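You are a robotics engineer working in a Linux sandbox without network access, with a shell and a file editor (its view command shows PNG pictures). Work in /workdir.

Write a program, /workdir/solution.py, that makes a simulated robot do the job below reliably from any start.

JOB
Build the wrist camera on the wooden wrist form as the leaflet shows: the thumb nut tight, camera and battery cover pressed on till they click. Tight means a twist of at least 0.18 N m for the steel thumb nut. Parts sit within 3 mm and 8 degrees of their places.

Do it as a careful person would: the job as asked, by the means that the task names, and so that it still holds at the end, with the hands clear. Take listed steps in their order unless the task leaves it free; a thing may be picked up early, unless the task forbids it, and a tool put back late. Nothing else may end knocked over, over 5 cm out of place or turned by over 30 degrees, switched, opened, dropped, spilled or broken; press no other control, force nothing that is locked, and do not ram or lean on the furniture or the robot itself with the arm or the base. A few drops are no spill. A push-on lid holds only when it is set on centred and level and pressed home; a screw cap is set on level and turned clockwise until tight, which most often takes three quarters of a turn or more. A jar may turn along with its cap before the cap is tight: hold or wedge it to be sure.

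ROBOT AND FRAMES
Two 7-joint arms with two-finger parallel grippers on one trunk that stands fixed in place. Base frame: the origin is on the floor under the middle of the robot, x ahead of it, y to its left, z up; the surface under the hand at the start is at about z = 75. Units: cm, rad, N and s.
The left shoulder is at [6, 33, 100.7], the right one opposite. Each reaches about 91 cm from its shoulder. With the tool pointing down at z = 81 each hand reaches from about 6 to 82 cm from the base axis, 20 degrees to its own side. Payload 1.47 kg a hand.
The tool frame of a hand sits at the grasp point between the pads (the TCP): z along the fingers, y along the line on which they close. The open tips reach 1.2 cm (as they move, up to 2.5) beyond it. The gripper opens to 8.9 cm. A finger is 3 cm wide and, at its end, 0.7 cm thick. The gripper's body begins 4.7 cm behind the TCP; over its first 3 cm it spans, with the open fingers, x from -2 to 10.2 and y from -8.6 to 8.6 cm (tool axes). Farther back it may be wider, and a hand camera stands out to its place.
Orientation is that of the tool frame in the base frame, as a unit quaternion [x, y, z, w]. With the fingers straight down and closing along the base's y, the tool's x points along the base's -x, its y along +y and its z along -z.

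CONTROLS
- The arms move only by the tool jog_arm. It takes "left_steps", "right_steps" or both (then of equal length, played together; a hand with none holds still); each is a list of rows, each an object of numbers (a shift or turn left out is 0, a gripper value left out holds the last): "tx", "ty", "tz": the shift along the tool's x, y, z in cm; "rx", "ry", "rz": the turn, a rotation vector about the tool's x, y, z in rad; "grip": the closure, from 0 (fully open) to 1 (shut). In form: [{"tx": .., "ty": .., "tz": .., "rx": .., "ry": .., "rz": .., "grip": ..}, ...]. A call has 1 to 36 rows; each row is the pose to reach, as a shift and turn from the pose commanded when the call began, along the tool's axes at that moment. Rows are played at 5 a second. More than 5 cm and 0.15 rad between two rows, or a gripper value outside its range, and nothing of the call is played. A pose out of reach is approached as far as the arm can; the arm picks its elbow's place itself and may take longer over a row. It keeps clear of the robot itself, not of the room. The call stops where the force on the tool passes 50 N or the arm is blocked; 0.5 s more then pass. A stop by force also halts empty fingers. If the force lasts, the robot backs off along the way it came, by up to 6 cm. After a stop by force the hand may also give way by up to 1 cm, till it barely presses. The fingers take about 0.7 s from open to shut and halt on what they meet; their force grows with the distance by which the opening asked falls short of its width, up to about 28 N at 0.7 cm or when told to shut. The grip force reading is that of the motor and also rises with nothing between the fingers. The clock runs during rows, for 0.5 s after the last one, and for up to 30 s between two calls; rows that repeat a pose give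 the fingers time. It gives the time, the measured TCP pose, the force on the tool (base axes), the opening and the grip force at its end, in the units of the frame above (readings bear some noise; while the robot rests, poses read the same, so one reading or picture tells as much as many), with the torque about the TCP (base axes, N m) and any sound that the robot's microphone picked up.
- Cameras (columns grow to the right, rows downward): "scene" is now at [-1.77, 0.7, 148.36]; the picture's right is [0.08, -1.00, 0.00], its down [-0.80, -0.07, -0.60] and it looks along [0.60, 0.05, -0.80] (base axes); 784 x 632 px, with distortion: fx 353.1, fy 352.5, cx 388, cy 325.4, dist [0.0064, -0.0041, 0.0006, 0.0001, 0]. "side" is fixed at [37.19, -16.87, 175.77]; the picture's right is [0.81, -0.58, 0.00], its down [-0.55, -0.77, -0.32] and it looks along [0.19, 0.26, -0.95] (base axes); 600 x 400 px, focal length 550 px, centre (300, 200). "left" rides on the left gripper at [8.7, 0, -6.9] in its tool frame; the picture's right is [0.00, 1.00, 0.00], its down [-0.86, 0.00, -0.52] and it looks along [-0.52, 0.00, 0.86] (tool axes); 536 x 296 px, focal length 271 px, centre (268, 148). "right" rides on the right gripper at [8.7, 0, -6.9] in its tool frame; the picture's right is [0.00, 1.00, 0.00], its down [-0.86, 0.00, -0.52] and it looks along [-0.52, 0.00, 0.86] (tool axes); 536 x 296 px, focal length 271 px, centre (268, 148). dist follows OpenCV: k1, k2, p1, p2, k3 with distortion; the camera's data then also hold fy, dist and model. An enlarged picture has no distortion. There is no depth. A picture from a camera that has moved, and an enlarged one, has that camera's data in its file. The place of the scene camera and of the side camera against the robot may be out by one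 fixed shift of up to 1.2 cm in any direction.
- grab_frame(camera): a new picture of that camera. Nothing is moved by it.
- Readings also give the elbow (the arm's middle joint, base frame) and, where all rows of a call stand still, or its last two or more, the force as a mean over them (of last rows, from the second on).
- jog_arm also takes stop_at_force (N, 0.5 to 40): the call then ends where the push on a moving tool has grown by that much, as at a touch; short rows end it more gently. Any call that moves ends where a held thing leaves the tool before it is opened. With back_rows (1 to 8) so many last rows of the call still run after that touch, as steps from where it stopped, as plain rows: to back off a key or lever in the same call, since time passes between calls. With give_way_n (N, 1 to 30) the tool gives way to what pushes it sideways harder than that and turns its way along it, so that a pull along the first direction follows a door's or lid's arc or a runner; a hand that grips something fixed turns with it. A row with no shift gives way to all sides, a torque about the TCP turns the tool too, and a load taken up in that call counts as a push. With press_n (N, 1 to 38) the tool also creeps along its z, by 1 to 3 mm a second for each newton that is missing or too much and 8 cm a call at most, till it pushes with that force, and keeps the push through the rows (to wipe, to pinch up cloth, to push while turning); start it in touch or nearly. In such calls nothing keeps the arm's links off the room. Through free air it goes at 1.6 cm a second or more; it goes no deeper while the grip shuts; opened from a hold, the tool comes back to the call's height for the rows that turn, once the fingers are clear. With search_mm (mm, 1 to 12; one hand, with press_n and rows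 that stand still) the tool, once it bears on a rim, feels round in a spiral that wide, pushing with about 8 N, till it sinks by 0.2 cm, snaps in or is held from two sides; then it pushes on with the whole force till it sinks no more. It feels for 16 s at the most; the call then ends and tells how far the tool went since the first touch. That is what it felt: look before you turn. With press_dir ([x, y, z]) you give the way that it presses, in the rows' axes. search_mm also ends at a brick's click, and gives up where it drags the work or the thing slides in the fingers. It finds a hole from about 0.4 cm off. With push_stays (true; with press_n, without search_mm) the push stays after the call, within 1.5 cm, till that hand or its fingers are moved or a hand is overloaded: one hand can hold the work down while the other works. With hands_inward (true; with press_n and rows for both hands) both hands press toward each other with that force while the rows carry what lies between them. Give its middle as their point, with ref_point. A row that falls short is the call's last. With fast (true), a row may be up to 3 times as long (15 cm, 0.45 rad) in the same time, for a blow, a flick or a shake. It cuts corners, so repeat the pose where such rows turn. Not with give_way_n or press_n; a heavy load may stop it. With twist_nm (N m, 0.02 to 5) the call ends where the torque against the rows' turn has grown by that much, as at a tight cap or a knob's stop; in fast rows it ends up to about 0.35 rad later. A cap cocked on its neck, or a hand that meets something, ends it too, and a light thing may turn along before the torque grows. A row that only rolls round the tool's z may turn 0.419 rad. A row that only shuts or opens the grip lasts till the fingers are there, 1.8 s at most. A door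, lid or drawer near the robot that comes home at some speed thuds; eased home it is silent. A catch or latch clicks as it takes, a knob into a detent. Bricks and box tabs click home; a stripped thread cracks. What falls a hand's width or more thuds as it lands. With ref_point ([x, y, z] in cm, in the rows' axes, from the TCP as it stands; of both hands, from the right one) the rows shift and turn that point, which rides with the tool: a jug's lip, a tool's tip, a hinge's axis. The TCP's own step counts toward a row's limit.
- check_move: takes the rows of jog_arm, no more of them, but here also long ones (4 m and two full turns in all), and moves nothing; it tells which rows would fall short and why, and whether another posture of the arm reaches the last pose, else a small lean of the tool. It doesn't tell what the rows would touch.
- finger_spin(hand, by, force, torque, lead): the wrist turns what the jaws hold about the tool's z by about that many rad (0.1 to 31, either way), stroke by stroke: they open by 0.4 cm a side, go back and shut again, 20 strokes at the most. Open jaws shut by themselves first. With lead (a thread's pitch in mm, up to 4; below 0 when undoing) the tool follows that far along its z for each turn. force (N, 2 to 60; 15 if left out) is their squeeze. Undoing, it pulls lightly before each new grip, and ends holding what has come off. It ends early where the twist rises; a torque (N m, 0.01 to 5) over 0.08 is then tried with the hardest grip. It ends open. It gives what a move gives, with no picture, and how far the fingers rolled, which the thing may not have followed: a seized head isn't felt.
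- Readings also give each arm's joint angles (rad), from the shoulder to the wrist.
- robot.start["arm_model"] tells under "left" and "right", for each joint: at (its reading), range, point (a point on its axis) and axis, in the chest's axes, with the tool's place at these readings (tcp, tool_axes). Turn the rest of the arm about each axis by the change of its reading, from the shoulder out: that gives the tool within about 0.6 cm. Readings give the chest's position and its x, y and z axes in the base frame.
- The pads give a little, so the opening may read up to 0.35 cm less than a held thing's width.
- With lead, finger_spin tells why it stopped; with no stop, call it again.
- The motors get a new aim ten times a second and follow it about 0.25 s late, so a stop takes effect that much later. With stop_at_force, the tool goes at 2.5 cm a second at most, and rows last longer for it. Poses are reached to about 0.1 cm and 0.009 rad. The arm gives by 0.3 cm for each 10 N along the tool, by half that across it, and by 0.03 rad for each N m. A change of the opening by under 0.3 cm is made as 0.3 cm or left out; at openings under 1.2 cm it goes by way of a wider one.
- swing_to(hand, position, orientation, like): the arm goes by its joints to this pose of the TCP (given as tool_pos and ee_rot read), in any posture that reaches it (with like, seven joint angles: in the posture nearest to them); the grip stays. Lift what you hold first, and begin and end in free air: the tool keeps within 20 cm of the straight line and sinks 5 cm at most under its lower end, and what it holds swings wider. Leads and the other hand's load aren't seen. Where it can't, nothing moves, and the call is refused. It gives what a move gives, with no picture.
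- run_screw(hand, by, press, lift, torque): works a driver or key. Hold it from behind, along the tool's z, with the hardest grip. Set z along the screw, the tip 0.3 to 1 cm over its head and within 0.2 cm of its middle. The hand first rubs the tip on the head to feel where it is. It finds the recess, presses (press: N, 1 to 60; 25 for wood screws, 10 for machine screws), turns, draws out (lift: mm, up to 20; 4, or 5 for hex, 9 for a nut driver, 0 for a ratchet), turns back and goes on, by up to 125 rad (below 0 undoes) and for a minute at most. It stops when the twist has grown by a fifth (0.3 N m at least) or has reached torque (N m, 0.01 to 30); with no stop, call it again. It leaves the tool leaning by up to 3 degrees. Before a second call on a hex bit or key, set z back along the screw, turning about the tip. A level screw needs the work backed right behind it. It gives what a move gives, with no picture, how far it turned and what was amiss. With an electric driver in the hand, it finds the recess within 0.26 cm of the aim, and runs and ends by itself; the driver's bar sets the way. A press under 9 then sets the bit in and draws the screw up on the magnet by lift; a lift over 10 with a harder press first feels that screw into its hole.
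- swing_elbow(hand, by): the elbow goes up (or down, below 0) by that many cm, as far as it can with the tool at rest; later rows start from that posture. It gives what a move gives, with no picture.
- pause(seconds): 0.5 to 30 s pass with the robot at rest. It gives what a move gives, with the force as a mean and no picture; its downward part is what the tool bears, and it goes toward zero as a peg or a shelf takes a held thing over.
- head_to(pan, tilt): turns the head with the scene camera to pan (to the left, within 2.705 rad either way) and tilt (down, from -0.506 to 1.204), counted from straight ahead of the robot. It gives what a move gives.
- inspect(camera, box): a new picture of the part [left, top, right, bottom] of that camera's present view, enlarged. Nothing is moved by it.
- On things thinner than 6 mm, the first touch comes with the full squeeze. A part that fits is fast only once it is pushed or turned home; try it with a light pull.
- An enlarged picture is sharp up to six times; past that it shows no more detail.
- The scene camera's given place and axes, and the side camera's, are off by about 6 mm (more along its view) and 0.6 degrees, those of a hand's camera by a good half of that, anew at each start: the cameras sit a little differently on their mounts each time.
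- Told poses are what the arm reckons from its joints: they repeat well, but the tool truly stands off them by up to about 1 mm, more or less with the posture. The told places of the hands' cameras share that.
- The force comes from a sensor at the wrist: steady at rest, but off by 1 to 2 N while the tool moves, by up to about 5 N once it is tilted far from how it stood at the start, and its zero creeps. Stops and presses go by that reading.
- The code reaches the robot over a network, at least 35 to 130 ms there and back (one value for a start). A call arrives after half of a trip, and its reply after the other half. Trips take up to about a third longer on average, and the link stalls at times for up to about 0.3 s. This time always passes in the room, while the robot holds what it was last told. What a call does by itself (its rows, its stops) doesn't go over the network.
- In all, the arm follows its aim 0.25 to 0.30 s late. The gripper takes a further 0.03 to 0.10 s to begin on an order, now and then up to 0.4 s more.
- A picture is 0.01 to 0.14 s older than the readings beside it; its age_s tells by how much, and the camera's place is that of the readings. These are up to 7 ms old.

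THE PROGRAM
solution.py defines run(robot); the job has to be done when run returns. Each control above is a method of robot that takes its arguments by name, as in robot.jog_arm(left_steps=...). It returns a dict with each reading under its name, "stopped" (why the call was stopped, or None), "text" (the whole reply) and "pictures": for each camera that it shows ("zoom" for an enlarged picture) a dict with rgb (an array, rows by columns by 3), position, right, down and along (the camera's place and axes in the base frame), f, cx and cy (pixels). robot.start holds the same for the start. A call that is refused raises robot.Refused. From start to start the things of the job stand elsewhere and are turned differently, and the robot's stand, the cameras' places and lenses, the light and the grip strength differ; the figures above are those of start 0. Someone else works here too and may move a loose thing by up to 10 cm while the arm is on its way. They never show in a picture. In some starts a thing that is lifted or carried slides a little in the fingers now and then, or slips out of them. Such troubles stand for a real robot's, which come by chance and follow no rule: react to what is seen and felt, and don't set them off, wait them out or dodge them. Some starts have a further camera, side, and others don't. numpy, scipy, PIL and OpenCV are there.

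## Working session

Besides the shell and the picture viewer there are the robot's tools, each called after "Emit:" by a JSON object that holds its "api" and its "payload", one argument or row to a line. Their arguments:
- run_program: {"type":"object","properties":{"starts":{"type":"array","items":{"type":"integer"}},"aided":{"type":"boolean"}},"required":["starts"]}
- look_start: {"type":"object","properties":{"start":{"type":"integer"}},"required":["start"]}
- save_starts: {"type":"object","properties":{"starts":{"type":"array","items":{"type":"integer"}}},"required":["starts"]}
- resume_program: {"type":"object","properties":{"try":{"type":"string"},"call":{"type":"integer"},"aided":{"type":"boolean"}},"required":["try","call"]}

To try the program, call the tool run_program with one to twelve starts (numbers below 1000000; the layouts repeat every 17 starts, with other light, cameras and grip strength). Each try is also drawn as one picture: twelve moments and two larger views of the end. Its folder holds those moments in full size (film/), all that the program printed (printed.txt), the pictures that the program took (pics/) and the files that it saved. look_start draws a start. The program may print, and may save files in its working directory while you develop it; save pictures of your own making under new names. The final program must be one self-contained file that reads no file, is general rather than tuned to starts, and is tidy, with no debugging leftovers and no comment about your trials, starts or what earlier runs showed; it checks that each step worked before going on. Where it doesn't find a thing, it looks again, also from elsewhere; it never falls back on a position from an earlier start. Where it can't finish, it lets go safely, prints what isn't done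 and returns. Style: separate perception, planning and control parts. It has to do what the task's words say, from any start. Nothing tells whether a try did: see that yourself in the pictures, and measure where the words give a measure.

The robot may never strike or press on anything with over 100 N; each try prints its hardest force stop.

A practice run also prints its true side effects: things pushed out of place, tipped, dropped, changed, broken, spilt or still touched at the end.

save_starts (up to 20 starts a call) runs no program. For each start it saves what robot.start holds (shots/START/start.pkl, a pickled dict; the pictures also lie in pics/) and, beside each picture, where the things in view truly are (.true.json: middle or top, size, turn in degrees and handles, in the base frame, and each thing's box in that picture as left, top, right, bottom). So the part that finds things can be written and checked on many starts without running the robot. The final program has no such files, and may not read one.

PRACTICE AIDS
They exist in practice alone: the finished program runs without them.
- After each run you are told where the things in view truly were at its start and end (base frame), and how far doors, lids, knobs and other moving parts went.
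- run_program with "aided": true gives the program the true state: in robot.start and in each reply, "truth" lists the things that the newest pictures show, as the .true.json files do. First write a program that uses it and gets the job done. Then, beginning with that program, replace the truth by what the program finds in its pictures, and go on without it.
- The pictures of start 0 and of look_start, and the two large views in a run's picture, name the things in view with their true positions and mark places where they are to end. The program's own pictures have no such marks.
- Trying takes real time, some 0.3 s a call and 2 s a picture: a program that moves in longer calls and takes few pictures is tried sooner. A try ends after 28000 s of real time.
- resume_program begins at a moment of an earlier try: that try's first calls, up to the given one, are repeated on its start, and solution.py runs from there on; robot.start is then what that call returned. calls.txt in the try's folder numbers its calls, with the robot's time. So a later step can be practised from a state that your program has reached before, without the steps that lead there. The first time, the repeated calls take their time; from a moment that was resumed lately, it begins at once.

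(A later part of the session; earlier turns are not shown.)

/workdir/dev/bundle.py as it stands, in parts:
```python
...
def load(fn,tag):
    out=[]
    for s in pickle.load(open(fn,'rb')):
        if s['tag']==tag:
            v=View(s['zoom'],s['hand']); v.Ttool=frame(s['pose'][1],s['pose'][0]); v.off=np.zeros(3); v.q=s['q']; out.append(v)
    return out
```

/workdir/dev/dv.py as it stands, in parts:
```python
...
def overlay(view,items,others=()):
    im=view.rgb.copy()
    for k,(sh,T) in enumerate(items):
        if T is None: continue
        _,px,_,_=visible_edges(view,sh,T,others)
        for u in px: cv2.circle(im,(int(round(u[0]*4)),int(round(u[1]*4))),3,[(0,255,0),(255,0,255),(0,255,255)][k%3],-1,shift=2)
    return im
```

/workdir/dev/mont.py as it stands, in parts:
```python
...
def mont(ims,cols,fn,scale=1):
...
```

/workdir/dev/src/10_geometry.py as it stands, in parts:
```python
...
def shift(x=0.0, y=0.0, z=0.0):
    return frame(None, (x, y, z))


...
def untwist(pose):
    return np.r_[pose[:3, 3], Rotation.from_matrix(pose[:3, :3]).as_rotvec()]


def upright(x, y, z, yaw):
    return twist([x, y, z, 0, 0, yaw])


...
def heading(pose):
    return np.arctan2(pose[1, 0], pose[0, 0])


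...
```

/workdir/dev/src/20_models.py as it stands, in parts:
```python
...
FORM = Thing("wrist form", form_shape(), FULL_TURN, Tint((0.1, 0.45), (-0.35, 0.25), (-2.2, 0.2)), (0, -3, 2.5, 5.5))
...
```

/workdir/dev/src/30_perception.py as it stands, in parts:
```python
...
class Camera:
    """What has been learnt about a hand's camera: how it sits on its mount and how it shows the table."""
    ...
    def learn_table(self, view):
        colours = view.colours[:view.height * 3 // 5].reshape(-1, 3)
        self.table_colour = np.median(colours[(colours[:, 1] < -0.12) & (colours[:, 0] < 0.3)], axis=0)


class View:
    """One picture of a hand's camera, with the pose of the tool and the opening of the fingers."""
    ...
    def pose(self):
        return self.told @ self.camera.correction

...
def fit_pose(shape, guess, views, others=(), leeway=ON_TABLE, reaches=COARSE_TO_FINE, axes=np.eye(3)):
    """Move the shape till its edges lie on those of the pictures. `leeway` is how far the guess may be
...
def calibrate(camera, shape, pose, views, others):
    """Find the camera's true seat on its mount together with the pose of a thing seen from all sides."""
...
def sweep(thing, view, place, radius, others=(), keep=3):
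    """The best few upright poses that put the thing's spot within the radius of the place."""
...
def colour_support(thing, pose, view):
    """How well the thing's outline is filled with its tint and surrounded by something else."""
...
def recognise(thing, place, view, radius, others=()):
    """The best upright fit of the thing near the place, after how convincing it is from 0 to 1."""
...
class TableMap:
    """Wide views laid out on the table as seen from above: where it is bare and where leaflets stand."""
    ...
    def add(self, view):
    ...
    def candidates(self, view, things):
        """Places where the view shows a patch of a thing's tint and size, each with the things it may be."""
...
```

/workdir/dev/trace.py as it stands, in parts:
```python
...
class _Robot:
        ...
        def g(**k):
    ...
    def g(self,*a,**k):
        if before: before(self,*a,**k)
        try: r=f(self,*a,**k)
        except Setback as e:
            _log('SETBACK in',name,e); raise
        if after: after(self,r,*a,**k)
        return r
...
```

```bash
cd /workdir/dev; cat src/60_job.py; cat trace.py build.sh lg.py ovm.py dv.py
```

```text
# ======================================================================================
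# The job
# ======================================================================================

STATIONS = (("left", 58, 17, 105, 0.25), ("left", 33, 17, 108, 0.1), ("right", 58, -17, 105, -0.25),
            ("right", 33, -17, 108, -0.1), ("right", 48, -4, 104, -1.2), ("right", 52, -28, 103, 1.4),
            ("left", 48, 4, 104, 1.2), ("left", 52, 28, 103, -1.4), ("left", 58, 0, 101, 2.8),
            ("left", 24, 12, 108, 0.0), ("right", 24, -12, 108, 0.0))


class Job:
    def __init__(self, robot):
        self.arms = {hand: Arm(robot, hand) for hand in HANDS}
        self.scene = Scene()
        self.planner = Planner(self.scene, {hand: arm.kinematics for hand, arm in self.arms.items()})
        self.done = []

    # ---- getting about ----

    def travel(self, arm, target, opening=None):
        arm.follow(self.planner.route(arm.hand, arm.pose, target, arm.outline()), opening)

    def fly(self, arm, target):
        """Take the empty hand to a pose aloft."""
        high = self.planner.aloft(arm.hand, arm.pose)
        if np.linalg.norm(high[:3, 3] - arm.pose[:3, 3]) > 2:
            self.travel(arm, high)
        arm.swing(target)

    def park(self, arm):
        if not arm.parked:
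            side = arm.kinematics.side
            self.fly(arm, downward(30, 38 * side, TABLE + 30, 1.3 * side))
            arm.parked = True

    def send(self, arm, target, opening):
        """Take the empty hand to any pose, with the other one out of its way."""
        for other in self.arms.values():
            if other is not arm:
                self.park(other)
        self.fly(arm, self.planner.aloft(arm.hand, target))
        self.travel(arm, target, opening)

    # ---- finding things ----

    def sight(self, arm, wanted, sightings):
        """Add what the hand's camera shows of the wanted things to the sightings."""
        scene, view = self.scene, arm.look()
        scene.table.add(view)
        middle = scene.poses[FORM][:2, 3] if FORM in scene.poses else view.tool[:2, 3]
        groups = scene.table.candidates(view, [thing for thing in wanted if thing not in assign(sightings, 0.72)])
        for group in sorted(groups, key=lambda group: np.linalg.norm(group[0][1] - middle)):
            sure = assign(sightings, 0.72)
            known, place = {**scene.poses, **sure}, np.r_[group[0][1], TABLE + 2]
            group = [(thing, spot) for thing, spot in group if thing not in sure]
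            if not group or any(np.linalg.norm(carry(pose, thing.spot[:3])[:2] - place[:2]) < 2.5
                                for thing, pose in known.items()):
                continue
            close = arm.zoom(place[None], max(thing.shape.radius for thing, _ in group) + 2)
            others = [(thing.shape, pose) for thing, pose in known.items()]
            for thing, spot in group:
                rating, pose = recognise(thing, spot, close, 0.8 * thing.spot[3] + 0.5, others)
                if pose is not None:
                    sightings.append((rating, thing, right_way_round(thing, pose, [close], others)))

    def search(self, wanted, stations=STATIONS, at_least=1):
        """Look from one station after another till the wanted things are found."""
        sightings = []
        for count, (hand, *place) in enumerate(stations, 1):
            arm = self.arms[hand]
            self.send(arm, arm.kinematics.drawn_in(downward(*place)), OPENING)
            self.sight(arm, wanted, sightings)
            if count >= at_least and len(assign(sightings, 0.72 if count < 2 else 0.62)) == len(wanted):
                break
        self.scene.poses.update(assign(sightings, CONVINCING))

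    def learn_cameras(self):
        """Find the wrist form, and let each hand's camera learn from it how it sits on its mount."""
        self.search([FORM])
        if FORM not in self.scene.poses:
            raise Setback("the wrist form is nowhere to be seen")
        for arm in self.arms.values():
            form, views = self.scene.poses[FORM], []
            for pose in self.planner.viewpoints(arm.hand, carry(form, FORM.spot[:3])):
                (self.travel if views else self.send)(arm, pose, OPENING)
                views.append(arm.look_at(FORM, form, 1.5))
            fit = calibrate(arm.camera, FORM.shape, form, views, ())
            if fit.support < 0.4:
                del self.scene.poses[FORM]
                raise Setback("the wrist form does not look as expected")
            self.scene.poses[FORM] = fit.pose

    # ---- taking a part ----

    def locate(self, arm, part):
        """Look closely at a part that stands on the table, and note its pose."""
        expected, others = self.scene.poses[part], self.scene.others(part)
        view = arm.look_at(part, expected, 2.0)
        rating, pose = recognise(part, carry(expected, part.spot[:3]), view, 1.5, others)
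        if rating < CONVINCING:
            del self.scene.poses[part]
            raise Setback(f"the {part.name} is no longer where it was")
        pose = part.like(right_way_round(part, pose, [view], others), expected)
        self.scene.poses[part] = pose
        change = untwist(inverse(expected) @ pose)
        if np.linalg.norm(change[:2]) > 0.8 or abs(change[5]) > 0.15:
            raise Setback(f"the {part.name} has moved")

    def pick(self, arm, transfer):
        part, grip, scene = transfer.part, transfer.grip, self.scene

        def tool(height):
            return shift(z=height) @ scene.poses[part] @ transfer.grasp

        clear = part.shape.size[2] - grip.tips + 0.8
        self.send(arm, arm.kinematics.drawn_in(tool(clear + 4)), grip.opening)
        self.locate(arm, part)
        arm.move(tool(clear))
        self.locate(arm, part)
        if arm.lower(tool(0), 0.25, 6) and arm.pose[2, 3] > tool(0.25)[2, 3]:
            self.planner.failed.append(tool(0))
            raise Setback(f"the fingers met something on their way to the {part.name}")
        arm.open_to(0.0)
        view = arm.look_at(part, scene.poses[part])
        fit = fit_pose(part.shape, scene.poses[part], [view], scene.others(part))
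        if abs(arm.opening - grip.width + 0.1) > 0.35 or fit.support < 0.4:
            self.planner.failed.append(tool(0))
            raise Setback(f"the fingers did not close on the {part.name}")
        arm.load, arm.load_pose = part, inverse(view.tool) @ fit.pose
        del scene.poses[part]
        arm.rise(2.0, 0.5)

    def check_load(self, arm):
        """Note how the part sits in the fingers now."""
        view = arm.look_at(arm.load, arm.pose @ arm.load_pose, 1.2)
        fit = fit_held(arm.load.shape, view.tool @ arm.load_pose, view)
        arm.load_pose = inverse(view.tool) @ fit.pose

    def release(self, arm, grip):
        part = arm.load
        self.scene.poses[part] = arm.pose @ arm.load_pose
        arm.load = None
        arm.open_to(grip.opening)
        arm.rise(part.shape.size[2] - grip.tips + 1.0, 0.7)

    def set_down(self, arm, transfer):
        self.travel(arm, shift(z=2.5) @ transfer.target @ inverse(arm.load_pose))
        self.check_load(arm)
        arm.lower(shift(z=-0.5) @ transfer.target @ inverse(arm.load_pose), 0.15, 4)
        self.release(arm, transfer.grip)

    # ---- fitting a part ----

    def measure(self, views):
        """Note where this hand sees the form and the parts on it."""
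        assembly = self.scene.assembly()
        fits = fit_assembly(assembly, views, self.scene.others(*assembly))
        if fits[FORM].support < 0.35:
            raise Setback("the work on the form does not look as expected")
        self.scene.poses.update({thing: fit.pose for thing, fit in fits.items()})
        return fits

    def insert(self, arm, transfer):
        part, scene = transfer.part, self.scene

        def tool(height):
            return shift(z=height) @ part.like(scene.seat(part), transfer.target) @ inverse(arm.load_pose)

        views = []
        aside = [arm.kinematics.drawn_in(tool(part.entry + 2.5) @ shift(y=y)) for y in both(6.0)]
        aside = [pose for pose in aside if scene.clearance(carry(pose, arm.outline())) > 1.0]
        aside.sort(key=lambda pose: np.linalg.norm(pose[:3, 3] - arm.pose[:3, 3]))
        for pose in aside + [arm.kinematics.drawn_in(tool(part.entry + 2.5))]:
            self.travel(arm, pose)
            self.check_load(arm)
            views.append(arm.look_at(part.base, scene.poses[part.base], 1.5))
        self.measure(views)
        arm.move(tool(part.entry + 1.1), 0.7)
        arm.look()
        arm.lower(tool(part.entry + 0.45), 0.2, 5)
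        self.check_load(arm)
        arm.lower(tool(-0.3), 0.12, 5)
        arm.look()
        return arm.pose[2, 3] - tool(0)[2, 3]

    def fit(self, arm, transfer):
        part, scene = transfer.part, self.scene
        arm.clicked = False
        height = self.insert(arm, transfer)
        if part is NUT:
            arm.load = None
            for _ in range(4):
                if arm.spin(31, 0.3, 1.0):
                    break
            arm.load = part
        if part in (BODY, COVER):
            arm.press(25)
        self.release(arm, transfer.grip)
        scene.poses[part] = scene.seat(part)
        scene.fitted.append(part)
        views = []
        for y in both(4.0):
            self.travel(arm, arm.kinematics.drawn_in(shift(z=part.shape.size[2] + 2.5) @ transfer.target @ transfer.grasp @ shift(y=y)), OPENING)
            views.append(arm.look_at(part, scene.poses[part], 1.5))
        self.measure(views)

    def let_go(self, arm):
        arm.load = None
        arm.open_to(min(OPENING, arm.opening + 1.2))
        arm.rise(4.0)

    def build(self, part):
        for _ in range(8):
            if part not in self.scene.poses:
                self.search([part])
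            if part not in self.scene.poses:
                raise Setback(f"the {part.name} is nowhere to be seen")
            transfer = self.planner.transfer(part)
            arm = self.arms[transfer.hand]
            try:
                self.pick(arm, transfer)
                if transfer.onto_seat:
                    self.fit(arm, transfer)
                    return
                self.set_down(arm, transfer)
            except Setback as setback:
                print(f"Trying again: {setback}.")
                self.let_go(arm)
        raise Setback(f"the {part.name} would not go on")

    def work(self):
        for arm in self.arms.values():
            self.park(arm)
        self.learn_cameras()
        self.search(PARTS, at_least=4)
        for part in PARTS:
            self.build(part)
            self.done.append(part)
        for arm in self.arms.values():
            self.park(arm)


def run(robot):
    job = Job(robot)
    try:
        job.work()
    except Setback as setback:
        print(f"Stopped: {setback}.")


# ---------------- dev trace ----------------
import time as _time, pickle as _pickle, traceback as _tb
np.set_printoptions(precision=3,suppress=True,linewidth=200)
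_LOG=open('log.txt','w'); _T0=_time.time(); _TRUTH={}; _IMS=[]; _STATE={'t':0,'n':0}
def _log(*a):
    _LOG.write(f"[{_STATE['n']:4d} {_STATE['t']:6.1f}] "+' '.join(str(x) for x in a)+'\n'); _LOG.flush()
_TN={'marker block':MARKER,'camera battery':BATTERY,'battery cover':COVER,'steel thumb nut':NUT,'wrist cuff':CUFF,'camera bracket':BRACKET,'camera body':BODY}
def _ps(T): return f"({T[0,3]:.2f},{T[1,3]:.2f},{T[2,3]:.2f} yaw{np.degrees(heading(T)):.1f} tilt{np.degrees(tilt(T)):.1f})"
def _tr(th):
    t=_TRUTH.get(th)
    return '' if t is None else f" truth c{t['centre']} yaw{t['yaw']} tilt{t['tilt']} z{t['foot_top_z']}"
def _ov(view,items,label,others=()):
    im=view.rgb.copy()
    for k,(sh,T) in enumerate(items):
        _,px,_,_=visible_edges(view,sh,T,others)
        for u in px: cv2.circle(im,(int(round(u[0]*4)),int(round(u[1]*4))),2,[(0,255,0),(255,0,255),(0,255,255)][k%3],-1,shift=2)
    cv2.putText(im,f"{_STATE['n']} {label}",(4,14),0,.45,(255,255,0),1)
    cv2.imwrite(f"ov_{len(_IMS):03d}.jpg",im[...,::-1],[1,90]); _IMS.append(label)
    return len(_IMS)-1
class _Robot:
    def __init__(s,r): s._r=r; s.start=r.start; s.Refused=r.Refused
    def __getattr__(s,name):
        f=getattr(s._r,name)
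        def g(**k):
            r=f(**k); _STATE['n']+=1; _STATE['t']=r.get('t',_STATE['t'])
            for t in r.get('truth') or []:
                if t['name'] in _TN: _TRUTH[_TN[t['name']]]=t
            if name not in('grab_frame','inspect'):
                h=k.get('hand') or ('left' if 'left_steps' in k else 'right')
                rows=k.get(h+'_steps'); opts={a:b for a,b in k.items() if not a.endswith('steps') and a not in('hand','like','position','orientation')}
                extra=[l for l in r['text'].split('\n') if l and not l.startswith(('t:','left_','right_','chest','head ','left joints','right joints'))]
                if opts or extra or r['stopped'] or VERBOSE:
                    _log('  ',name,h,len(rows) if rows else '',opts,'->',r[h+'_tool_pos'],'w',r[h+'_width'],'F',r[h+'_force'],'M',r[h+'_ft_torque'],'q',np.round(r[h+'_joint angles'],2) if VERBOSE else '',extra,'STOP' if r['stopped'] else '')
            return r
        return g
VERBOSE=True
def _wrap(cls,name,after=None,before=None):
    f=getattr(cls,name)
    def g(self,*a,**k):
        if before: before(self,*a,**k)
        try: r=f(self,*a,**k)
        except Setback as e:
            _log('SETBACK in',name,e); raise
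        if after: after(self,r,*a,**k)
        return r
    setattr(cls,name,g)
_wrap(Job,'search',lambda s,r,w,*a,**k:[_log('found',t.name,_ps(s.scene.poses[t]) if t in s.scene.poses else None,_tr(t)) for t in w],lambda s,w,*a,**k:_log('search',[t.name for t in w],f'real {_time.time()-_T0:.0f}'))
_wrap(Job,'sight',lambda s,r,arm,w,S:_log('sightings',[(t.name.split()[-1],round(float(a),2),p[:2,3].round().tolist()) for a,t,p in S if a>.45],len(S)))
_wrap(Job,'pick',None,lambda s,arm,t:_log('PICK',t.part.name,t.hand,t.part.grips.index(t.grip),'seat' if t.onto_seat else 'relay',_ps(t.target),f'real {_time.time()-_T0:.0f}'))
_wrap(Job,'locate',lambda s,r,arm,p:_log('locate',p.name,_ps(s.scene.poses[p]),_tr(p)))
_wrap(Job,'insert',lambda s,r,arm,t:_log('insert height',r,_tr(t.part)))
_DUMP=[]
def _vd(v): return dict(rgb=cv2.imencode('.png',v.rgb)[1],f=v.focal,c=v.centre,told=v.told,corr=v.camera.correction,tc=v.camera.table_colour,op=v._op,load=[(_nm(sh),T) for sh,T in v.blockers[1:]])
_vi=View.__init__
def _vinit(s,p,c,o): _vi(s,p,c,o); s._op=o
View.__init__=_vinit
def _nm(shape): return next((t.name for t in (FORM,*PARTS) if t.shape is shape),'?')
def _dump(kind,views,**k):
    with open('dump.pkl','ab') as f: _pickle.dump(dict(kind=kind,n=_STATE['n'],views=[_vd(v) for v in views],truth={t.name:v for t,v in _TRUTH.items()},**k),f)
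_fit=fit_pose
def fit_pose(shape,guess,views,others=(),*a,**k):
    r=_fit(shape,guess,views,others,*a,**k)
    import sys
    who=sys._getframe(1).f_code.co_name
    if who not in('recognise','fit_held','fit_assembly','<listcomp>','<genexpr>'):
        th=next((t for t in (FORM,*PARTS) if t.shape is shape),None); nm=th.name if th else '?'
        i=_ov(views[-1],[(shape,r.pose)],f'{who} {nm} {r.support:.2f}',others)
        _log(f'fit[{who}] ov{i}',nm,_ps(r.pose),f'sup {r.support:.2f} seen {r.seen:.2f} moved',untwist(inverse(guess)@r.pose),_tr(th))
        _dump(who,views,name=nm,pose=r.pose,others=[(_nm(sh),T) for sh,T in others])
    return r
_fh=fit_held
def fit_held(shape,guess,view,*a,**k):
    r=_fh(shape,guess,view,*a,**k); th=next(t for t in PARTS if t.shape is shape)
    i=_ov(view,[(shape,r.pose)],f'held {th.name} {r.support:.2f}'); b=inverse(view.tool)
    d=np.r_[carry(b@r.pose,shape.middle)-carry(b@guess,shape.middle),untwist(b@r.pose@inverse(b@guess))[3:]]
    _log(f'held ov{i}',th.name,_ps(r.pose),f'sup {r.support:.2f} slid',d,'SLID' if np.abs(d*[1,1,1,3,3,3]).max()>.12 else '',_tr(th))
    _dump('held',[view],name=th.name,guess=guess,pose=r.pose); return r
_fa=fit_assembly
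def fit_assembly(poses,views,others):
    r=_fa(poses,views,others); allp=[(t.shape,f.pose) for t,f in r.items()]
    i=[_ov(v,allp,'assembly',allp+list(others)) for v in views]; F=inverse(r[FORM].pose)
    _log(f'assembly ov{i}',_ps(r[FORM].pose),f'{r[FORM].support:.2f}',' | '.join(f"{t.name.split()[-1]} {(F@f.pose)[:2,3]} {np.degrees(heading(F@f.pose)):.1f} s{f.support:.2f}/{f.seen:.1f}" for t,f in r.items() if t is not FORM))
    _dump('assembly',views,poses={t.name:f.pose for t,f in r.items()},guess={t.name:p for t,p in poses.items()},others=[(_nm(sh),T) for sh,T in others]); return r
_cal=calibrate
def calibrate(camera,shape,pose,views,others):
    r=_cal(camera,shape,pose,views,others)
    _dump('cal',views,pose=r.pose)
    _log('calibrate',_ps(r.pose),f'sup {r.support:.2f}',untwist(camera.correction)); return r
_run=run
def run(robot):
    try: _run(_Robot(robot))
    except Exception: _log(_tb.format_exc()); raise
    _log('end',f'real {_time.time()-_T0:.0f}')
#!/bin/bash
# build.sh [dev]
cd /workdir/dev
python3 - "$@" <<'P'
import glob,sys
s='\n\n'.join(open(f).read().rstrip('\n')+'\n' for f in sorted(glob.glob('src/*.py')))
for extra in sys.argv[1:]: s+=open(extra+'.py').read()
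open('/workdir/solution.py','w').write(s)
compile(s,'solution.py','exec')
P
import sys,re
# lg.py run first last [all]
a,b=int(sys.argv[2]),int(sys.argv[3]); al=len(sys.argv)>4
for l in open(f'/workdir/runs/{sys.argv[1]}/log.txt'):
    m=re.match(r'\[\s*(\d+)',l)
    if m and not a<=int(m.group(1))<=b: continue
    l=re.sub(r'"\w+ joints allow[^"]*"(: \[[^\]]*\])?,? ?','',l.rstrip()); l=re.sub(r"'\w+_mean force': \[[^\]]*\],? ?",'',l)
    l=l.replace(' [] ',' ').replace('{} ','')
    l=re.sub(r'; the commanded pose[^\'"]*','',l)
    if not al:
        if re.search(r'(jog_arm|swing_to) \w+ \d* ->',l) and 'STOP' not in l: continue
        l=re.sub(r' q \[[^\]]*\]','',l)
    print(l[:int(__import__('os').environ.get('W',330))])
import sys,cv2
from mont import mont
r=sys.argv[1]; ims=[cv2.imread(f'/workdir/runs/{r}/ov_{int(i):03d}.jpg')[...,::-1] for i in sys.argv[2:]]
mont(ims,3,'/workdir/pics/m1.png')
import glob,pickle,time,sys
for f in sorted(glob.glob('/workdir/dev/src/*.py')): exec(compile(open(f).read(),f,'exec'))
from mont import mont
np.set_printoptions(precision=2,suppress=True,linewidth=170)
TN=dict(marker='marker block',battery='camera battery',cover='battery cover',nut='steel thumb nut',cuff='wrist cuff',bracket='camera bracket',body='camera body')
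def true_pose(n,t):
    off={'bracket':(3.77,0),'body':(0,-0.335)}.get(n,(0,0))
    return upright(t['centre'][0],t['centre'][1],t['foot_top_z'][0],np.radians(t['yaw']))@shift(-off[0],-off[1],0)
def overlay(view,items,others=()):
    im=view.rgb.copy()
    for k,(sh,T) in enumerate(items):
        if T is None: continue
        _,px,_,_=visible_edges(view,sh,T,others)
        for u in px: cv2.circle(im,(int(round(u[0]*4)),int(round(u[1]*4))),3,[(0,255,0),(255,0,255),(0,255,255)][k%3],-1,shift=2)
    return im
```

```bash
cd /workdir; ls runs/013_start3 runs/013_start3/pics | head -80; cat runs/013_start3/printed.txt; head -c 5000 runs/013_start3/log.txt
```

```text
runs/013_start3:
calls.txt
film
film.png
log.txt
pics
printed.txt
solution.py

runs/013_start3/pics:
000_left.json
000_left.png
000_right.json
000_right.png
000_scene.json
000_scene.png
000_side.json
000_side.png
007_left.json
007_left.png
008_zoom.json
008_zoom.png
011_left.json
011_left.png
016_right.json
016_right.png
017_zoom.json
017_zoom.png
021_right.json
021_right.png
022_zoom.json
022_zoom.png
025_right.json
025_right.png
026_zoom.json
026_zoom.png
030_right.json
030_right.png
031_zoom.json
031_zoom.png
036_left.json
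036_left.png
037_zoom.json
037_zoom.png
041_left.json
041_left.png
042_zoom.json
042_zoom.png
046_left.json
046_left.png
051_left.json
051_left.png
052_zoom.json
052_zoom.png
057_right.json
057_right.png
058_zoom.json
058_zoom.png
Stopped: the wrist form is nowhere to be seen.
[   1    5.7]    swing_to left  {} -> [29.96, 37.99, 104.99] w 8.87 F [0.2, 0.2, 0.0] M [-0.03, 0.03, 0.0] q [-0.19 -0.82 -0.01  2.47 -0.    1.49 -2.04] [] 
[   2    8.4]    swing_to right  {} -> [29.99, -37.99, 104.98] w 8.87 F [0.1, -0.1, 0.1] M [0.01, 0.02, 0.0] q [-0.2  -0.82 -0.    2.47  0.    1.49 -2.05] [] 
[   2    8.4] search ['wrist form'] real 3
[   3   11.2]    swing_to left  {} -> [58.03, 17.08, 104.94] w 8.87 F [0.0, 0.3, 0.0] M [-0.05, 0.0, 0.0] q [ 0.28  0.23  0.02  1.52 -0.    1.4  -2.59] [] 
[   4   12.0]    jog_arm left 1 {} -> [57.9, 16.95, 105.04] w 8.87 F [0.4, 0.2, 0.0] M [-0.02, 0.07, 0.0] q [ 0.28  0.22  0.02  1.53 -0.01  1.39 -2.59] [] 
[   6   12.0] sightings [] 1
[   7   14.3]    swing_to left  {} -> [32.91, 17.11, 107.91] w 8.87 F [0.3, 0.0, -0.3] M [0.01, 0.05, 0.0] q [ 0.55 -0.57 -0.01  2.24 -0.01  1.47 -2.5 ] [] 
[   8   15.9]    jog_arm left 1 {} -> [33.12, 17.01, 108.11] w 8.87 F [0.2, 0.1, -0.1] M [-0.01, 0.02, 0.0] q [ 0.55 -0.55 -0.01  2.22 -0.    1.48 -2.5 ] [] 
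[   9   15.9] sightings [] 1
[  10   17.7]    swing_to left  {} -> [30.0, 37.98, 104.99] w 8.87 F [0.1, 0.1, 0.2] M [-0.02, 0.02, 0.0] q [-0.2  -0.82 -0.    2.47  0.    1.49 -2.05] [] 
[  11   19.6]    swing_to right  {} -> [58.03, -16.88, 104.95] w 8.87 F [0.3, -0.1, -0.1] M [0.02, 0.05, 0.0] q [ 0.27  0.23  0.04  1.52 -0.01  1.39 -2.58] [] 
[  12   20.4]    jog_arm right 1 {} -> [58.02, -17.11, 105.06] w 8.87 F [0.4, 0.0, -0.1] M [0.0, 0.06, 0.0] q [ 0.26  0.23  0.04  1.52 -0.    1.4  -2.59] [] 
[  14   20.4] sightings [] 2
[  15   23.0]    swing_to right  {} -> [32.96, -17.04, 108.05] w 8.87 F [0.2, -0.1, 0.0] M [0.02, 0.03, 0.0] q [ 0.55 -0.56 -0.01  2.23 -0.    1.47 -2.5 ] [] 
[  16   23.8]    jog_arm right 1 {} -> [32.94, -16.97, 108.12] w 8.87 F [0.4, -0.1, -0.2] M [0.01, 0.06, 0.01] q [ 0.55 -0.56 -0.    2.22 -0.    1.48 -2.5 ] [] 
[  18   23.8] sightings [] 3
[  19   26.7]    swing_to right  {} -> [48.07, -3.99, 103.96] w 8.87 F [0.4, -0.2, -0.1] M [0.03, 0.03, 0.0] q [ 0.56  0.11  0.05  1.7  -0.01  1.33 -1.33] [] 
[  20   27.5]    jog_arm right 1 {} -> [47.82, -3.97, 104.23] w 8.87 F [0.0, 0.0, -0.3] M [0.01, -0.01, 0.0] q [ 0.55  0.1   0.06  1.7  -0.    1.34 -1.34] [] 
[  22   27.5] sightings [] 4
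[  23   32.6]    swing_to right  {} -> [51.97, -28.04, 102.96] w 8.87 F [0.1, 0.0, -0.1] M [0.0, 0.01, 0.0] q [ 0.29 -0.06 -0.18  1.92 -0.01  1.27  1.86] [] 
[  24   33.4]    jog_arm right 1 {} -> [51.98, -27.92, 103.17] w 8.87 F [0.2, 0.0, -0.1] M [0.0, 0.02, 0.0] q [ 0.29 -0.06 -0.18  1.92 -0.01  1.28  1.86] [] 
[  26   33.4] sightings [] 5
[  27   39.3]    swing_to right  {} -> [30.0, -37.99, 104.97] w 8.87 F [0.3, -0.1, -0.1] M [0.01, 0.03, 0.0] q [-0.2  -0.82 -0.01  2.47  0.    1.49 -2.05] [] 
[  28   41.9]    swing_to left  {} -> [47.96, 4.14, 103.95] w 8.87 F [0.2, 0.3, 0.1] M [-0.05, 0.03, 0.0] q [ 0.48  0.1   0.13  1.71 -0.01  1.33 -1.32] [] 
[  29   43.4]    jog_arm left 1 {} -> [48.04, 3.92, 104.1] w 8.87 F [-0.1, 0.5, 0.2] M [-0.06, -0.01, 0.0] q [ 0.48  0.11  0.13  1.7  -0.02  1.34 -1.33] [] 
[  31   43.4] sightings [] 6
[  32   48.5]    swing_to left  {} -> [51.97, 27.97, 103.03] w 8.87 F [0.1, 0.0, 0.1] M [0.0, 0.01, 0.0] q [ 0.23 -0.06 -0.12  1.92 -0.    1.27  1.85] [] 
[  33   49.3]    jog_arm left 1 {} -> [51.98, 28.15, 103.0] w 8.87 F [-0.1, 0.0, 0.0] M [0.0, -0.02, 0.0] q [ 0.23 -0.06 -0.12  1.92 -0.01  1.28  1.86] [] 
[  35   49.3] sightings [] 7
[  36   52.6]    swing_to left  {} -> [53.25, 2.91, 101.96] w 8.87 F [-0.2, -0.4, 0.0] M [0.03, -0.02, -0.01] q [ 0.5   0.28  0.08  1.53 -0.02  1.33  0.24] [] 
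[  37   53.6]    jog_arm left 2 {} -> [57.94, 0.17, 101.08] w 8.87 F [0.0, 0.7, 0.6] M [-0.1, 0.01, 0.0] q [ 0.55  0.51  0.02  1.23 -0.    1.41  0.22] [] 
[  38   53.6] sightings [] 7
[  39   54.9]    jog_arm left 2 {} -> [53.19, 3.22, 102.02] w 8.87 F [0.2, 0.3, 0.0] M [-0.04, 0.03, 0.0] q [ 0.55  0.28  0.02  1.54 -0.    1.33  0.22] [] 
[  40   58.5]    swing_to left  {} -> [24.0, 12.02, 108.0] w 8.87 F [0.1, 0.1, -0.2] M [-0.01, 0.02, -0.01] q [ 0.87 -0.69 -0.    2.31 -0.    1.52 -2.28] [] 
[  41   59.3]    jog_arm left 1 {} -> [23.92, 12.14, 108.0] w 8.87 F [0.0, 0.1, -0.3] M [-0.01, 0.0, 0.0] q [ 0.87 -0.7  -0.    2.31 -0.    1.52 -2.28] [] 
[  43   59.3] sightings [] 8
[  44   61.9]    swing_to left  {} -> [29.96, 38.03, 105.02] w 8.87 F [0.2, 0.2, 0.2] M [-0.03, 0.02, 0.0] q [-0.2  -0.82 -0.    2.47  0.    1.5  -2.05] [] 
[  45   63.9]    swing_to right  {} -> [23.97, -12.0, 107.97] w 8.87 F [-0.2, -0.1, 0.1] M [0.03, -0.03, 0.0] q [ 0.87 -0.69 -0.    2.31 -0.    1.52 -2.28] [] 
[  46   64.7]    jog_arm right 1 {} -> [23.97, -11.97, 108.13] w 8.87 F [0.4, 0.0, 0.0] M [0.01, 0.04, 0.0] q [ 0.87 -0.68 -0.    2.3  -0.    1.52 -2.27] [] 
[  48   64.7] sightings [] 9
[  48   64.7] found wrist form None 
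[  48   64.7] end real 31
```

```bash
cd /workdir/dev; cat mont.py; python3 -c "
import cv2
from mont import mont
fs=['007_left','008_zoom','011_left','016_right','017_zoom','021_right','022_zoom','025_right','026_zoom','030_right','031_zoom','036_left']
mont([cv2.imread(f'/workdir/runs/013_start3/pics/{f}.png')[...,::-1] for f in fs],3,'/workdir/pics/m1.png')"
```

```text
import pickle,cv2,numpy as np,sys
def mont(ims,cols,fn,scale=1):
    ims=[np.ascontiguousarray(i) for i in ims]
    h=max(i.shape[0] for i in ims); w=max(i.shape[1] for i in ims)
    ims=[cv2.copyMakeBorder(i,0,h-i.shape[0],0,w-i.shape[1],0) for i in ims]
    while len(ims)%cols: ims.append(np.zeros_like(ims[0]))
    m=np.vstack([np.hstack(ims[i:i+cols]) for i in range(0,len(ims),cols)])
    if scale!=1: m=cv2.resize(m,None,fx=scale,fy=scale,interpolation=cv2.INTER_AREA if scale<1 else cv2.INTER_CUBIC)
    cv2.imwrite(fn,m[...,::-1])
```

View /workdir/pics/m1.png

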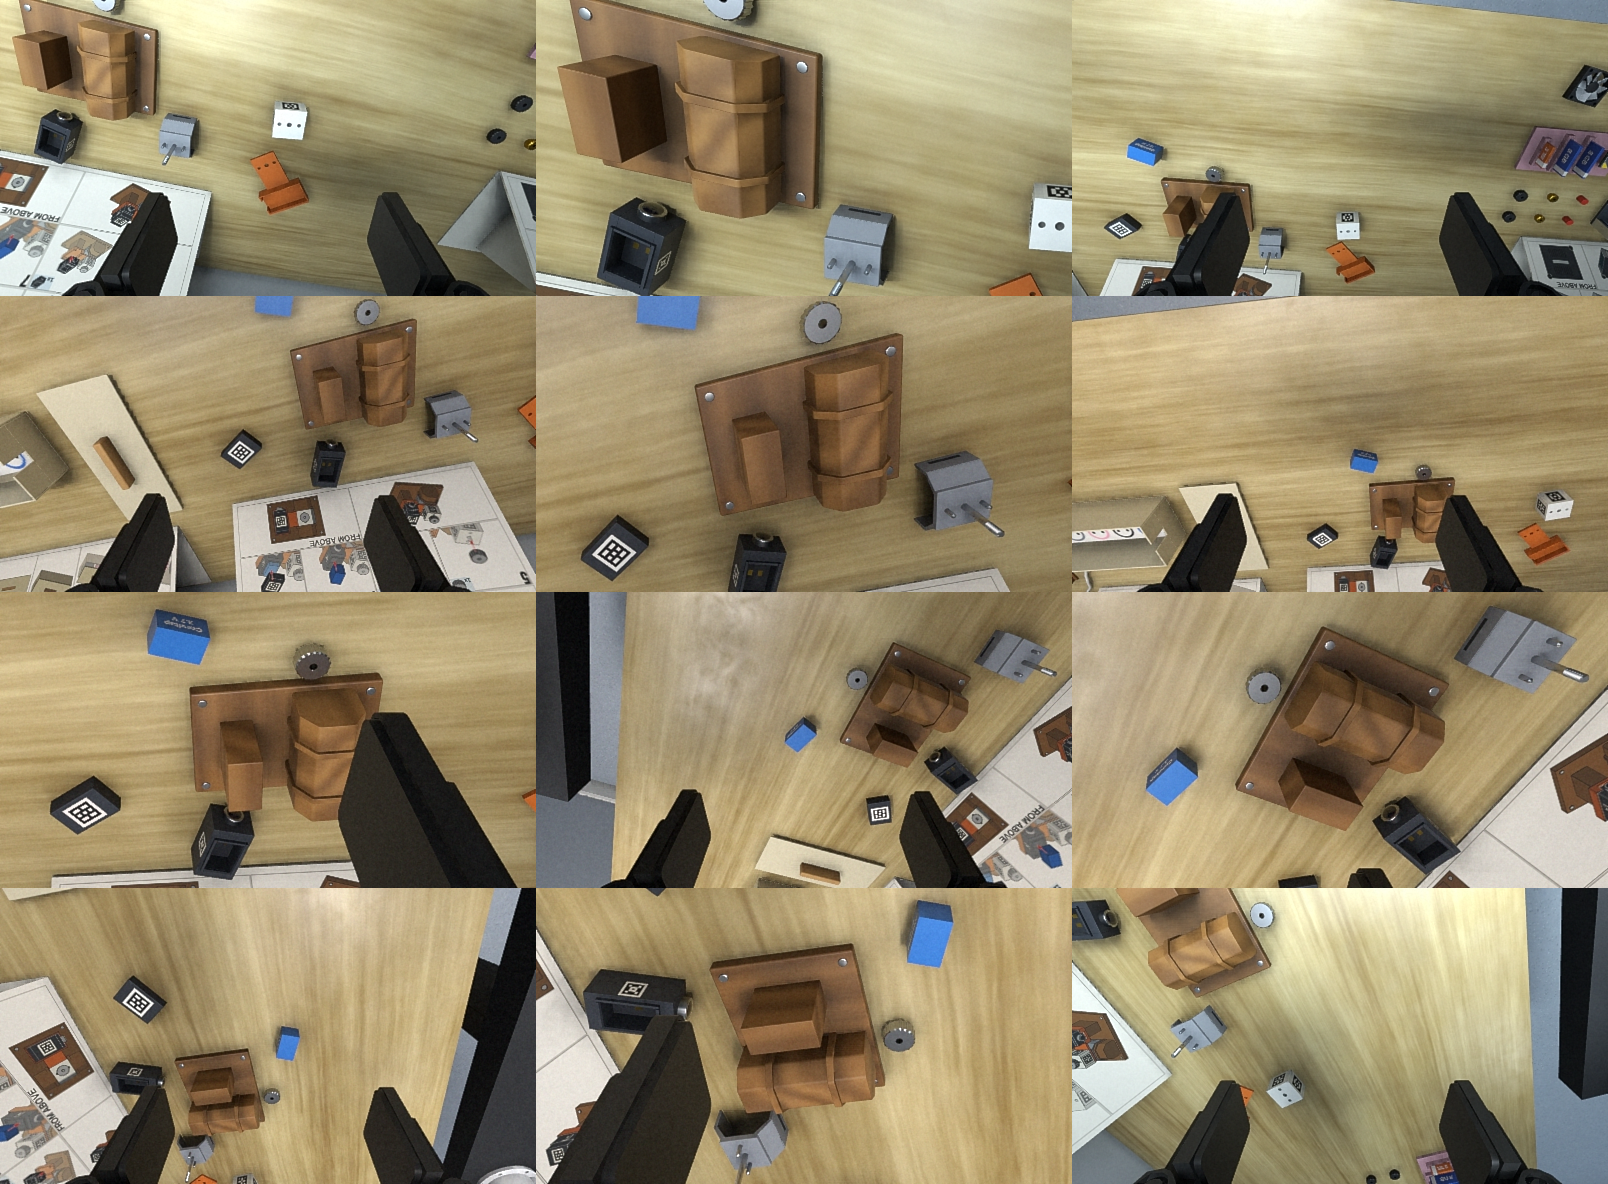

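```bash
cd /workdir/dev; cat ../runs/013_start3/pics/017_zoom.json; cat > t7.py <<'P'
from dv import *
import json
def pic(run,name):
    j=json.load(open(f'/workdir/runs/{run}/pics/{name}.json')); j['rgb']=cv2.imread(f'/workdir/runs/{run}/pics/{name}.png')[...,::-1].copy(); return j
if __name__=='__main__':
  run='013_start3'; cams={'left':Camera(),'right':Camera()}; tm=TableMap(); ims=[]
  for w,z in [('007_left','008_zoom'),('016_right','017_zoom'),('021_right','022_zoom'),('025_right','026_zoom'),('030_right','031_zoom'),('041_left','042_zoom')]:
    cam=cams[w[4:]]; v=View(pic(run,w),cam,8.87)
    if cam.table_colour is None: cam.learn_table(v); print(cam.table_colour)
    tm.add(v); g=tm.candidates(v,[FORM]); c=View(pic(run,z),cam,8.87)
    spot=g[0][0][1]
    for guess in sweep(FORM,c,spot,0.8*5.5+.5):
        f=fit_pose(FORM.shape,guess,[c],(),reaches=(0.6,0.4,0.25,0.15,0.1))
        print(z,spot,f.pose[:3,3],np.degrees(heading(f.pose)).round(1),'sup %.2f seen %.2f col %.2f'%(f.support,f.seen,colour_support(FORM,f.pose,c)))
    r,p=recognise(FORM,spot,c,4.9); ims.append(overlay(c,[(FORM.shape,p)]))
  mont(ims,3,'/workdir/pics/m1.png')
P
python3 t7.py
```

```text
{"position": [49.77, -15.0, 111.82], "right": [0.2476, 0.9688, 0.0035], "down": [0.8309, -0.2142, 0.5135], "along": [0.4983, -0.1242, -0.8581], "f": 446.0, "cx": 122.5, "cy": 243.4, "age_s": 0.039}[ 0.05 -0.28  5.13]
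008_zoom [63.48 -4.61] [63.52 -2.29 75.  ] 0.1 sup 0.34 seen 0.67 col 0.90
008_zoom [63.48 -4.61] [61.56 -9.01 75.  ] 168.8 sup 0.25 seen 0.56 col 0.59
008_zoom [63.48 -4.61] [67.41 -8.18 75.  ] -158.7 sup 0.23 seen 0.61 col 0.46
[ 0.12 -0.3   5.01]
017_zoom [63.54 -6.37] [63.73 -3.26 75.  ] -0.2 sup 0.34 seen 0.72 col 0.91
017_zoom [63.54 -6.37] [64.17 -9.34 75.  ] -179.2 sup 0.32 seen 0.71 col 0.81
017_zoom [63.54 -6.37] [69.25 -7.84 75.  ] -89.8 sup 0.29 seen 0.66 col 0.56
022_zoom [62.17 -7.91] [62.81 -3.33 75.  ] 1.0 sup 0.36 seen 0.57 col 0.88
022_zoom [62.17 -7.91] [63.41 -9.36 75.  ] 179.8 sup 0.36 seen 0.58 col 0.74
022_zoom [62.17 -7.91] [62.04 -7.59 75.  ] 95.4 sup 0.26 seen 0.59 col 0.58
026_zoom [63.14 -5.88] [63.26 -3.48 75.  ] -0.3 sup 0.44 seen 0.68 col 0.91
026_zoom [63.14 -5.88] [63.21 -9.52 75.  ] 179.6 sup 0.40 seen 0.69 col 0.76
026_zoom [63.14 -5.88] [61.15 -7.22 75.  ] 116.0 sup 0.26 seen 0.67 col 0.60
031_zoom [63.01 -6.78] [63.17 -3.07 75.  ] -0.1 sup 0.39 seen 0.59 col 0.92
031_zoom [63.01 -6.78] [63.12 -9.68 75.  ] 179.5 sup 0.27 seen 0.64 col 0.70
031_zoom [63.01 -6.78] [68.08 -7.23 75.  ] -84.7 sup 0.24 seen 0.64 col 0.52
042_zoom [63.54 -3.46] [63.66 -2.6  75.  ] 0.5 sup 0.41 seen 0.57 col 0.91
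042_zoom [63.54 -3.46] [64.05 -9.06 75.  ] 179.5 sup 0.28 seen 0.57 col 0.69
042_zoom [63.54 -3.46] [61.44 -5.89 75.  ] 110.9 sup 0.25 seen 0.65 col 0.53
```

View /workdir/pics/m1.png

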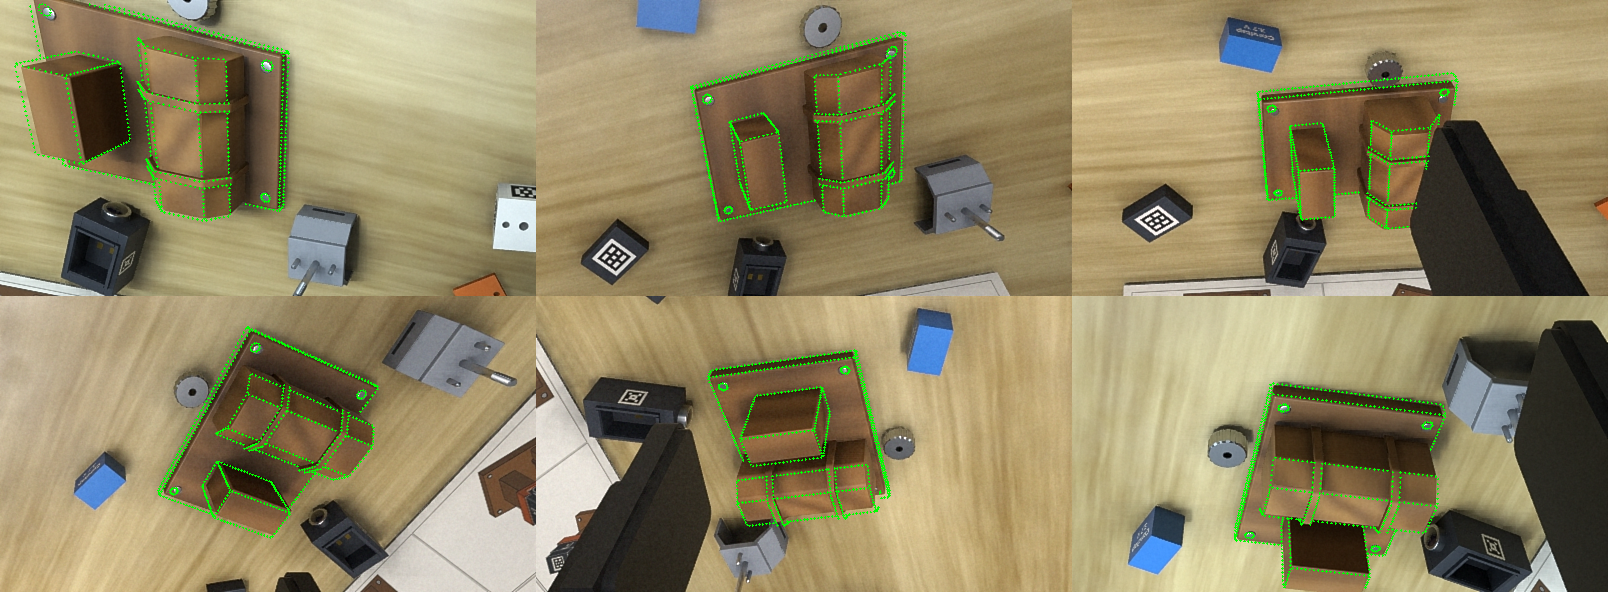

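```bash
cd /workdir/dev; cat > t8.py <<'P'
from t7 import *
run='013_start3'
for h,zs in (('left',['008_zoom','037_zoom','042_zoom','052_zoom']),('right',['017_zoom','022_zoom','026_zoom','031_zoom'])):
    cam=Camera(); vs=[View(pic(run,z),cam,8.87) for z in zs]
    for v in vs:
        f=fit_pose(FORM.shape,upright(63.4,-3.1,75,0),[v],(),(2,2,0.6,.015,.015,1),(0.9,0.6,0.4,0.25,0.15,0.1)); print(h,f.pose[:3,3],f.support)
    f=calibrate(cam,FORM.shape,upright(63.4,-3.1,75,0),vs,()); print(f.pose[:3,3],f.support,untwist(cam.correction))
P
python3 t8.py; grep -h calibrate ../runs/01*/log.txt; python3 - <<'P'
import json,glob,collections
S=collections.defaultdict(set)
for f in glob.glob('/workdir/shots/*/pics/*scene*.true.json'):
    j=json.load(open(f)); j=j if isinstance(j,list) else j.get('things',j)
    for t in j: S[t['name']].add(tuple(t.get('size',())))
for k in ['marker block','camera battery','battery cover','steel thumb nut','wrist cuff','camera bracket','camera body']: print(k,S[k])
print([k for k in S if 'form' in k or 'wrist' in k])
P
```

```text
left [63.5  -3.08 74.96] 0.3232033720205559
left [63.31 -2.7  74.6 ] 0.4143755000533905
left [64.01 -3.58 74.22] 0.7661381228846822
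left [63.26 -2.86 74.91] 0.41859783444522664
[63.4  -3.17 74.97] 0.43240839860146524 [-0.22 -0.01 -0.51 -0.   -0.    0.01]
right [64.04 -3.09 74.34] 0.5807743211432926
right [64.22 -3.15 74.06] 0.751164240035592
right [63.2  -3.15 75.13] 0.40742056203061394
right [63.68 -2.35 73.93] 0.7982422017749644
[63.51 -3.03 74.95] 0.7458375320499322 [-0.19 -0.19 -1.   -0.    0.   -0.01]
[  30   38.0] calibrate (58.65,2.03,74.98 yaw0.1 tilt0.0) sup 0.82 [-0.028  0.345 -0.197  0.004 -0.007  0.001]
[  48   65.0] calibrate (58.60,2.18,75.00 yaw0.0 tilt0.0) sup 0.83 [-0.116 -0.145  0.256 -0.007  0.001 -0.003]
[  21   25.4] calibrate (58.58,2.05,74.99 yaw0.2 tilt0.0) sup 0.78 [ 0.291  0.093 -0.22  -0.002  0.006  0.   ]
[  34   46.7] calibrate (58.45,1.99,74.97 yaw0.0 tilt0.0) sup 0.74 [-0.088  0.026 -0.431 -0.004  0.006 -0.002]
[  21   27.0] calibrate (63.41,6.99,74.98 yaw0.1 tilt0.0) sup 0.80 [ 0.117  0.033 -0.31   0.005 -0.    -0.003]
[  34   50.3] calibrate (63.50,6.96,74.99 yaw0.2 tilt0.0) sup 0.83 [-0.158 -0.039  0.084 -0.001  0.    -0.003]
[  33   39.1] calibrate (68.67,2.04,75.03 yaw-0.2 tilt0.0) sup 0.79 [ 0.029 -0.323  0.445  0.004 -0.001  0.004]
[  46   62.1] calibrate (68.59,2.03,75.03 yaw-0.4 tilt0.0) sup 0.82 [ 0.071 -0.365 -0.274 -0.002  0.004  0.005]
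marker block {(4.4, 4.4, 3.2)}
camera battery {(2.6, 4.2, 2.7)}
battery cover {(4.0, 5.6, 1.6)}
steel thumb nut {(2.8, 2.8, 1.5)}
wrist cuff {(6.0, 4.4, 8.8)}
camera bracket {(11.5, 7.7, 1.7)}
camera body {(4.0, 7.7, 3.5)}
['wrist cuff']
```

```bash
cd /workdir/dev; cat > t8.py <<'P'
from t7 import *
run='013_start3'
for h,zs in (('left',['008_zoom','037_zoom','042_zoom','052_zoom']),('right',['017_zoom','022_zoom','026_zoom','031_zoom'])):
  for dz in (-1.4,-.7,0,.7,1.4):
    cam=Camera(); cam.correction=shift(z=dz); vs=[View(pic(run,z),cam,8.87) for z in zs]
    f=calibrate(cam,FORM.shape,upright(63.4,-3.1,75,0),vs,()); print(h,dz,f.pose[:3,3],round(f.support,2),untwist(cam.correction)*[1,1,1,57,57,57])
    print('    ',[round(fit_pose(FORM.shape,upright(63.4,-3.1,75,0),[View(pic(run,z),type('C',(),dict(correction=shift(z=dz))),8.87)],(),(2,2,0.3,.01,.01,1),(0.9,0.6,0.4,0.25,0.15,0.1)).support,2) for z in zs])
P
python3 t8.py; ls ../runs/013_start3/pics/*zoom.png
```

```text
left -1.4 [63.57 -3.04 74.95] 0.72 [-0.1   0.12 -0.79  0.17 -0.28 -0.06]
     [np.float64(0.81), np.float64(0.8), np.float64(0.44), np.float64(0.76)]
left -0.7 [63.57 -3.04 74.95] 0.72 [-0.1   0.11 -0.79  0.17 -0.28 -0.06]
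     [np.float64(0.81), np.float64(0.8), np.float64(0.62), np.float64(0.73)]
left 0 [63.4  -3.17 74.97] 0.43 [-0.22 -0.01 -0.51 -0.07 -0.14  0.43]
     [np.float64(0.32), np.float64(0.41), np.float64(0.76), np.float64(0.41)]
left 0.7 [63.21 -3.67 74.99] 0.28 [-0.21  0.36 -0.08  0.28 -0.02  1.1 ]
     [np.float64(0.25), np.float64(0.29), np.float64(0.29), np.float64(0.28)]
left 1.4 [63.27 -3.43 75.05] 0.28 [-0.53 -0.1   0.92 -0.1   0.41  0.33]
     [np.float64(0.27), np.float64(0.3), np.float64(0.29), np.float64(0.22)]
right -1.4 [63.51 -3.03 74.95] 0.75 [-0.18 -0.19 -1.   -0.16  0.15 -0.34]
     [np.float64(0.77), np.float64(0.78), np.float64(0.74), np.float64(0.8)]
right -0.7 [63.51 -3.03 74.95] 0.75 [-0.19 -0.19 -1.   -0.16  0.15 -0.34]
     [np.float64(0.76), np.float64(0.77), np.float64(0.77), np.float64(0.8)]
right 0 [63.51 -3.03 74.95] 0.75 [-0.19 -0.19 -1.   -0.16  0.15 -0.34]
     [np.float64(0.58), np.float64(0.75), np.float64(0.41), np.float64(0.79)]
right 0.7 [63.41 -3.04 74.96] 0.6 [-0.06 -0.18 -0.8  -0.14  0.04 -0.37]
     [np.float64(0.37), np.float64(0.51), np.float64(0.43), np.float64(0.78)]
right 1.4 [63.35 -3.28 75.06] 0.35 [-0.39 -0.46  0.98 -0.57  0.48  0.22]
     [np.float64(0.32), np.float64(0.42), np.float64(0.4), np.float64(0.41)]
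../runs/013_start3/pics/008_zoom.png
../runs/013_start3/pics/017_zoom.png
../runs/013_start3/pics/022_zoom.png
../runs/013_start3/pics/026_zoom.png
../runs/013_start3/pics/031_zoom.png
../runs/013_start3/pics/037_zoom.png
../runs/013_start3/pics/042_zoom.png
../runs/013_start3/pics/052_zoom.png
../runs/013_start3/pics/058_zoom.png
```

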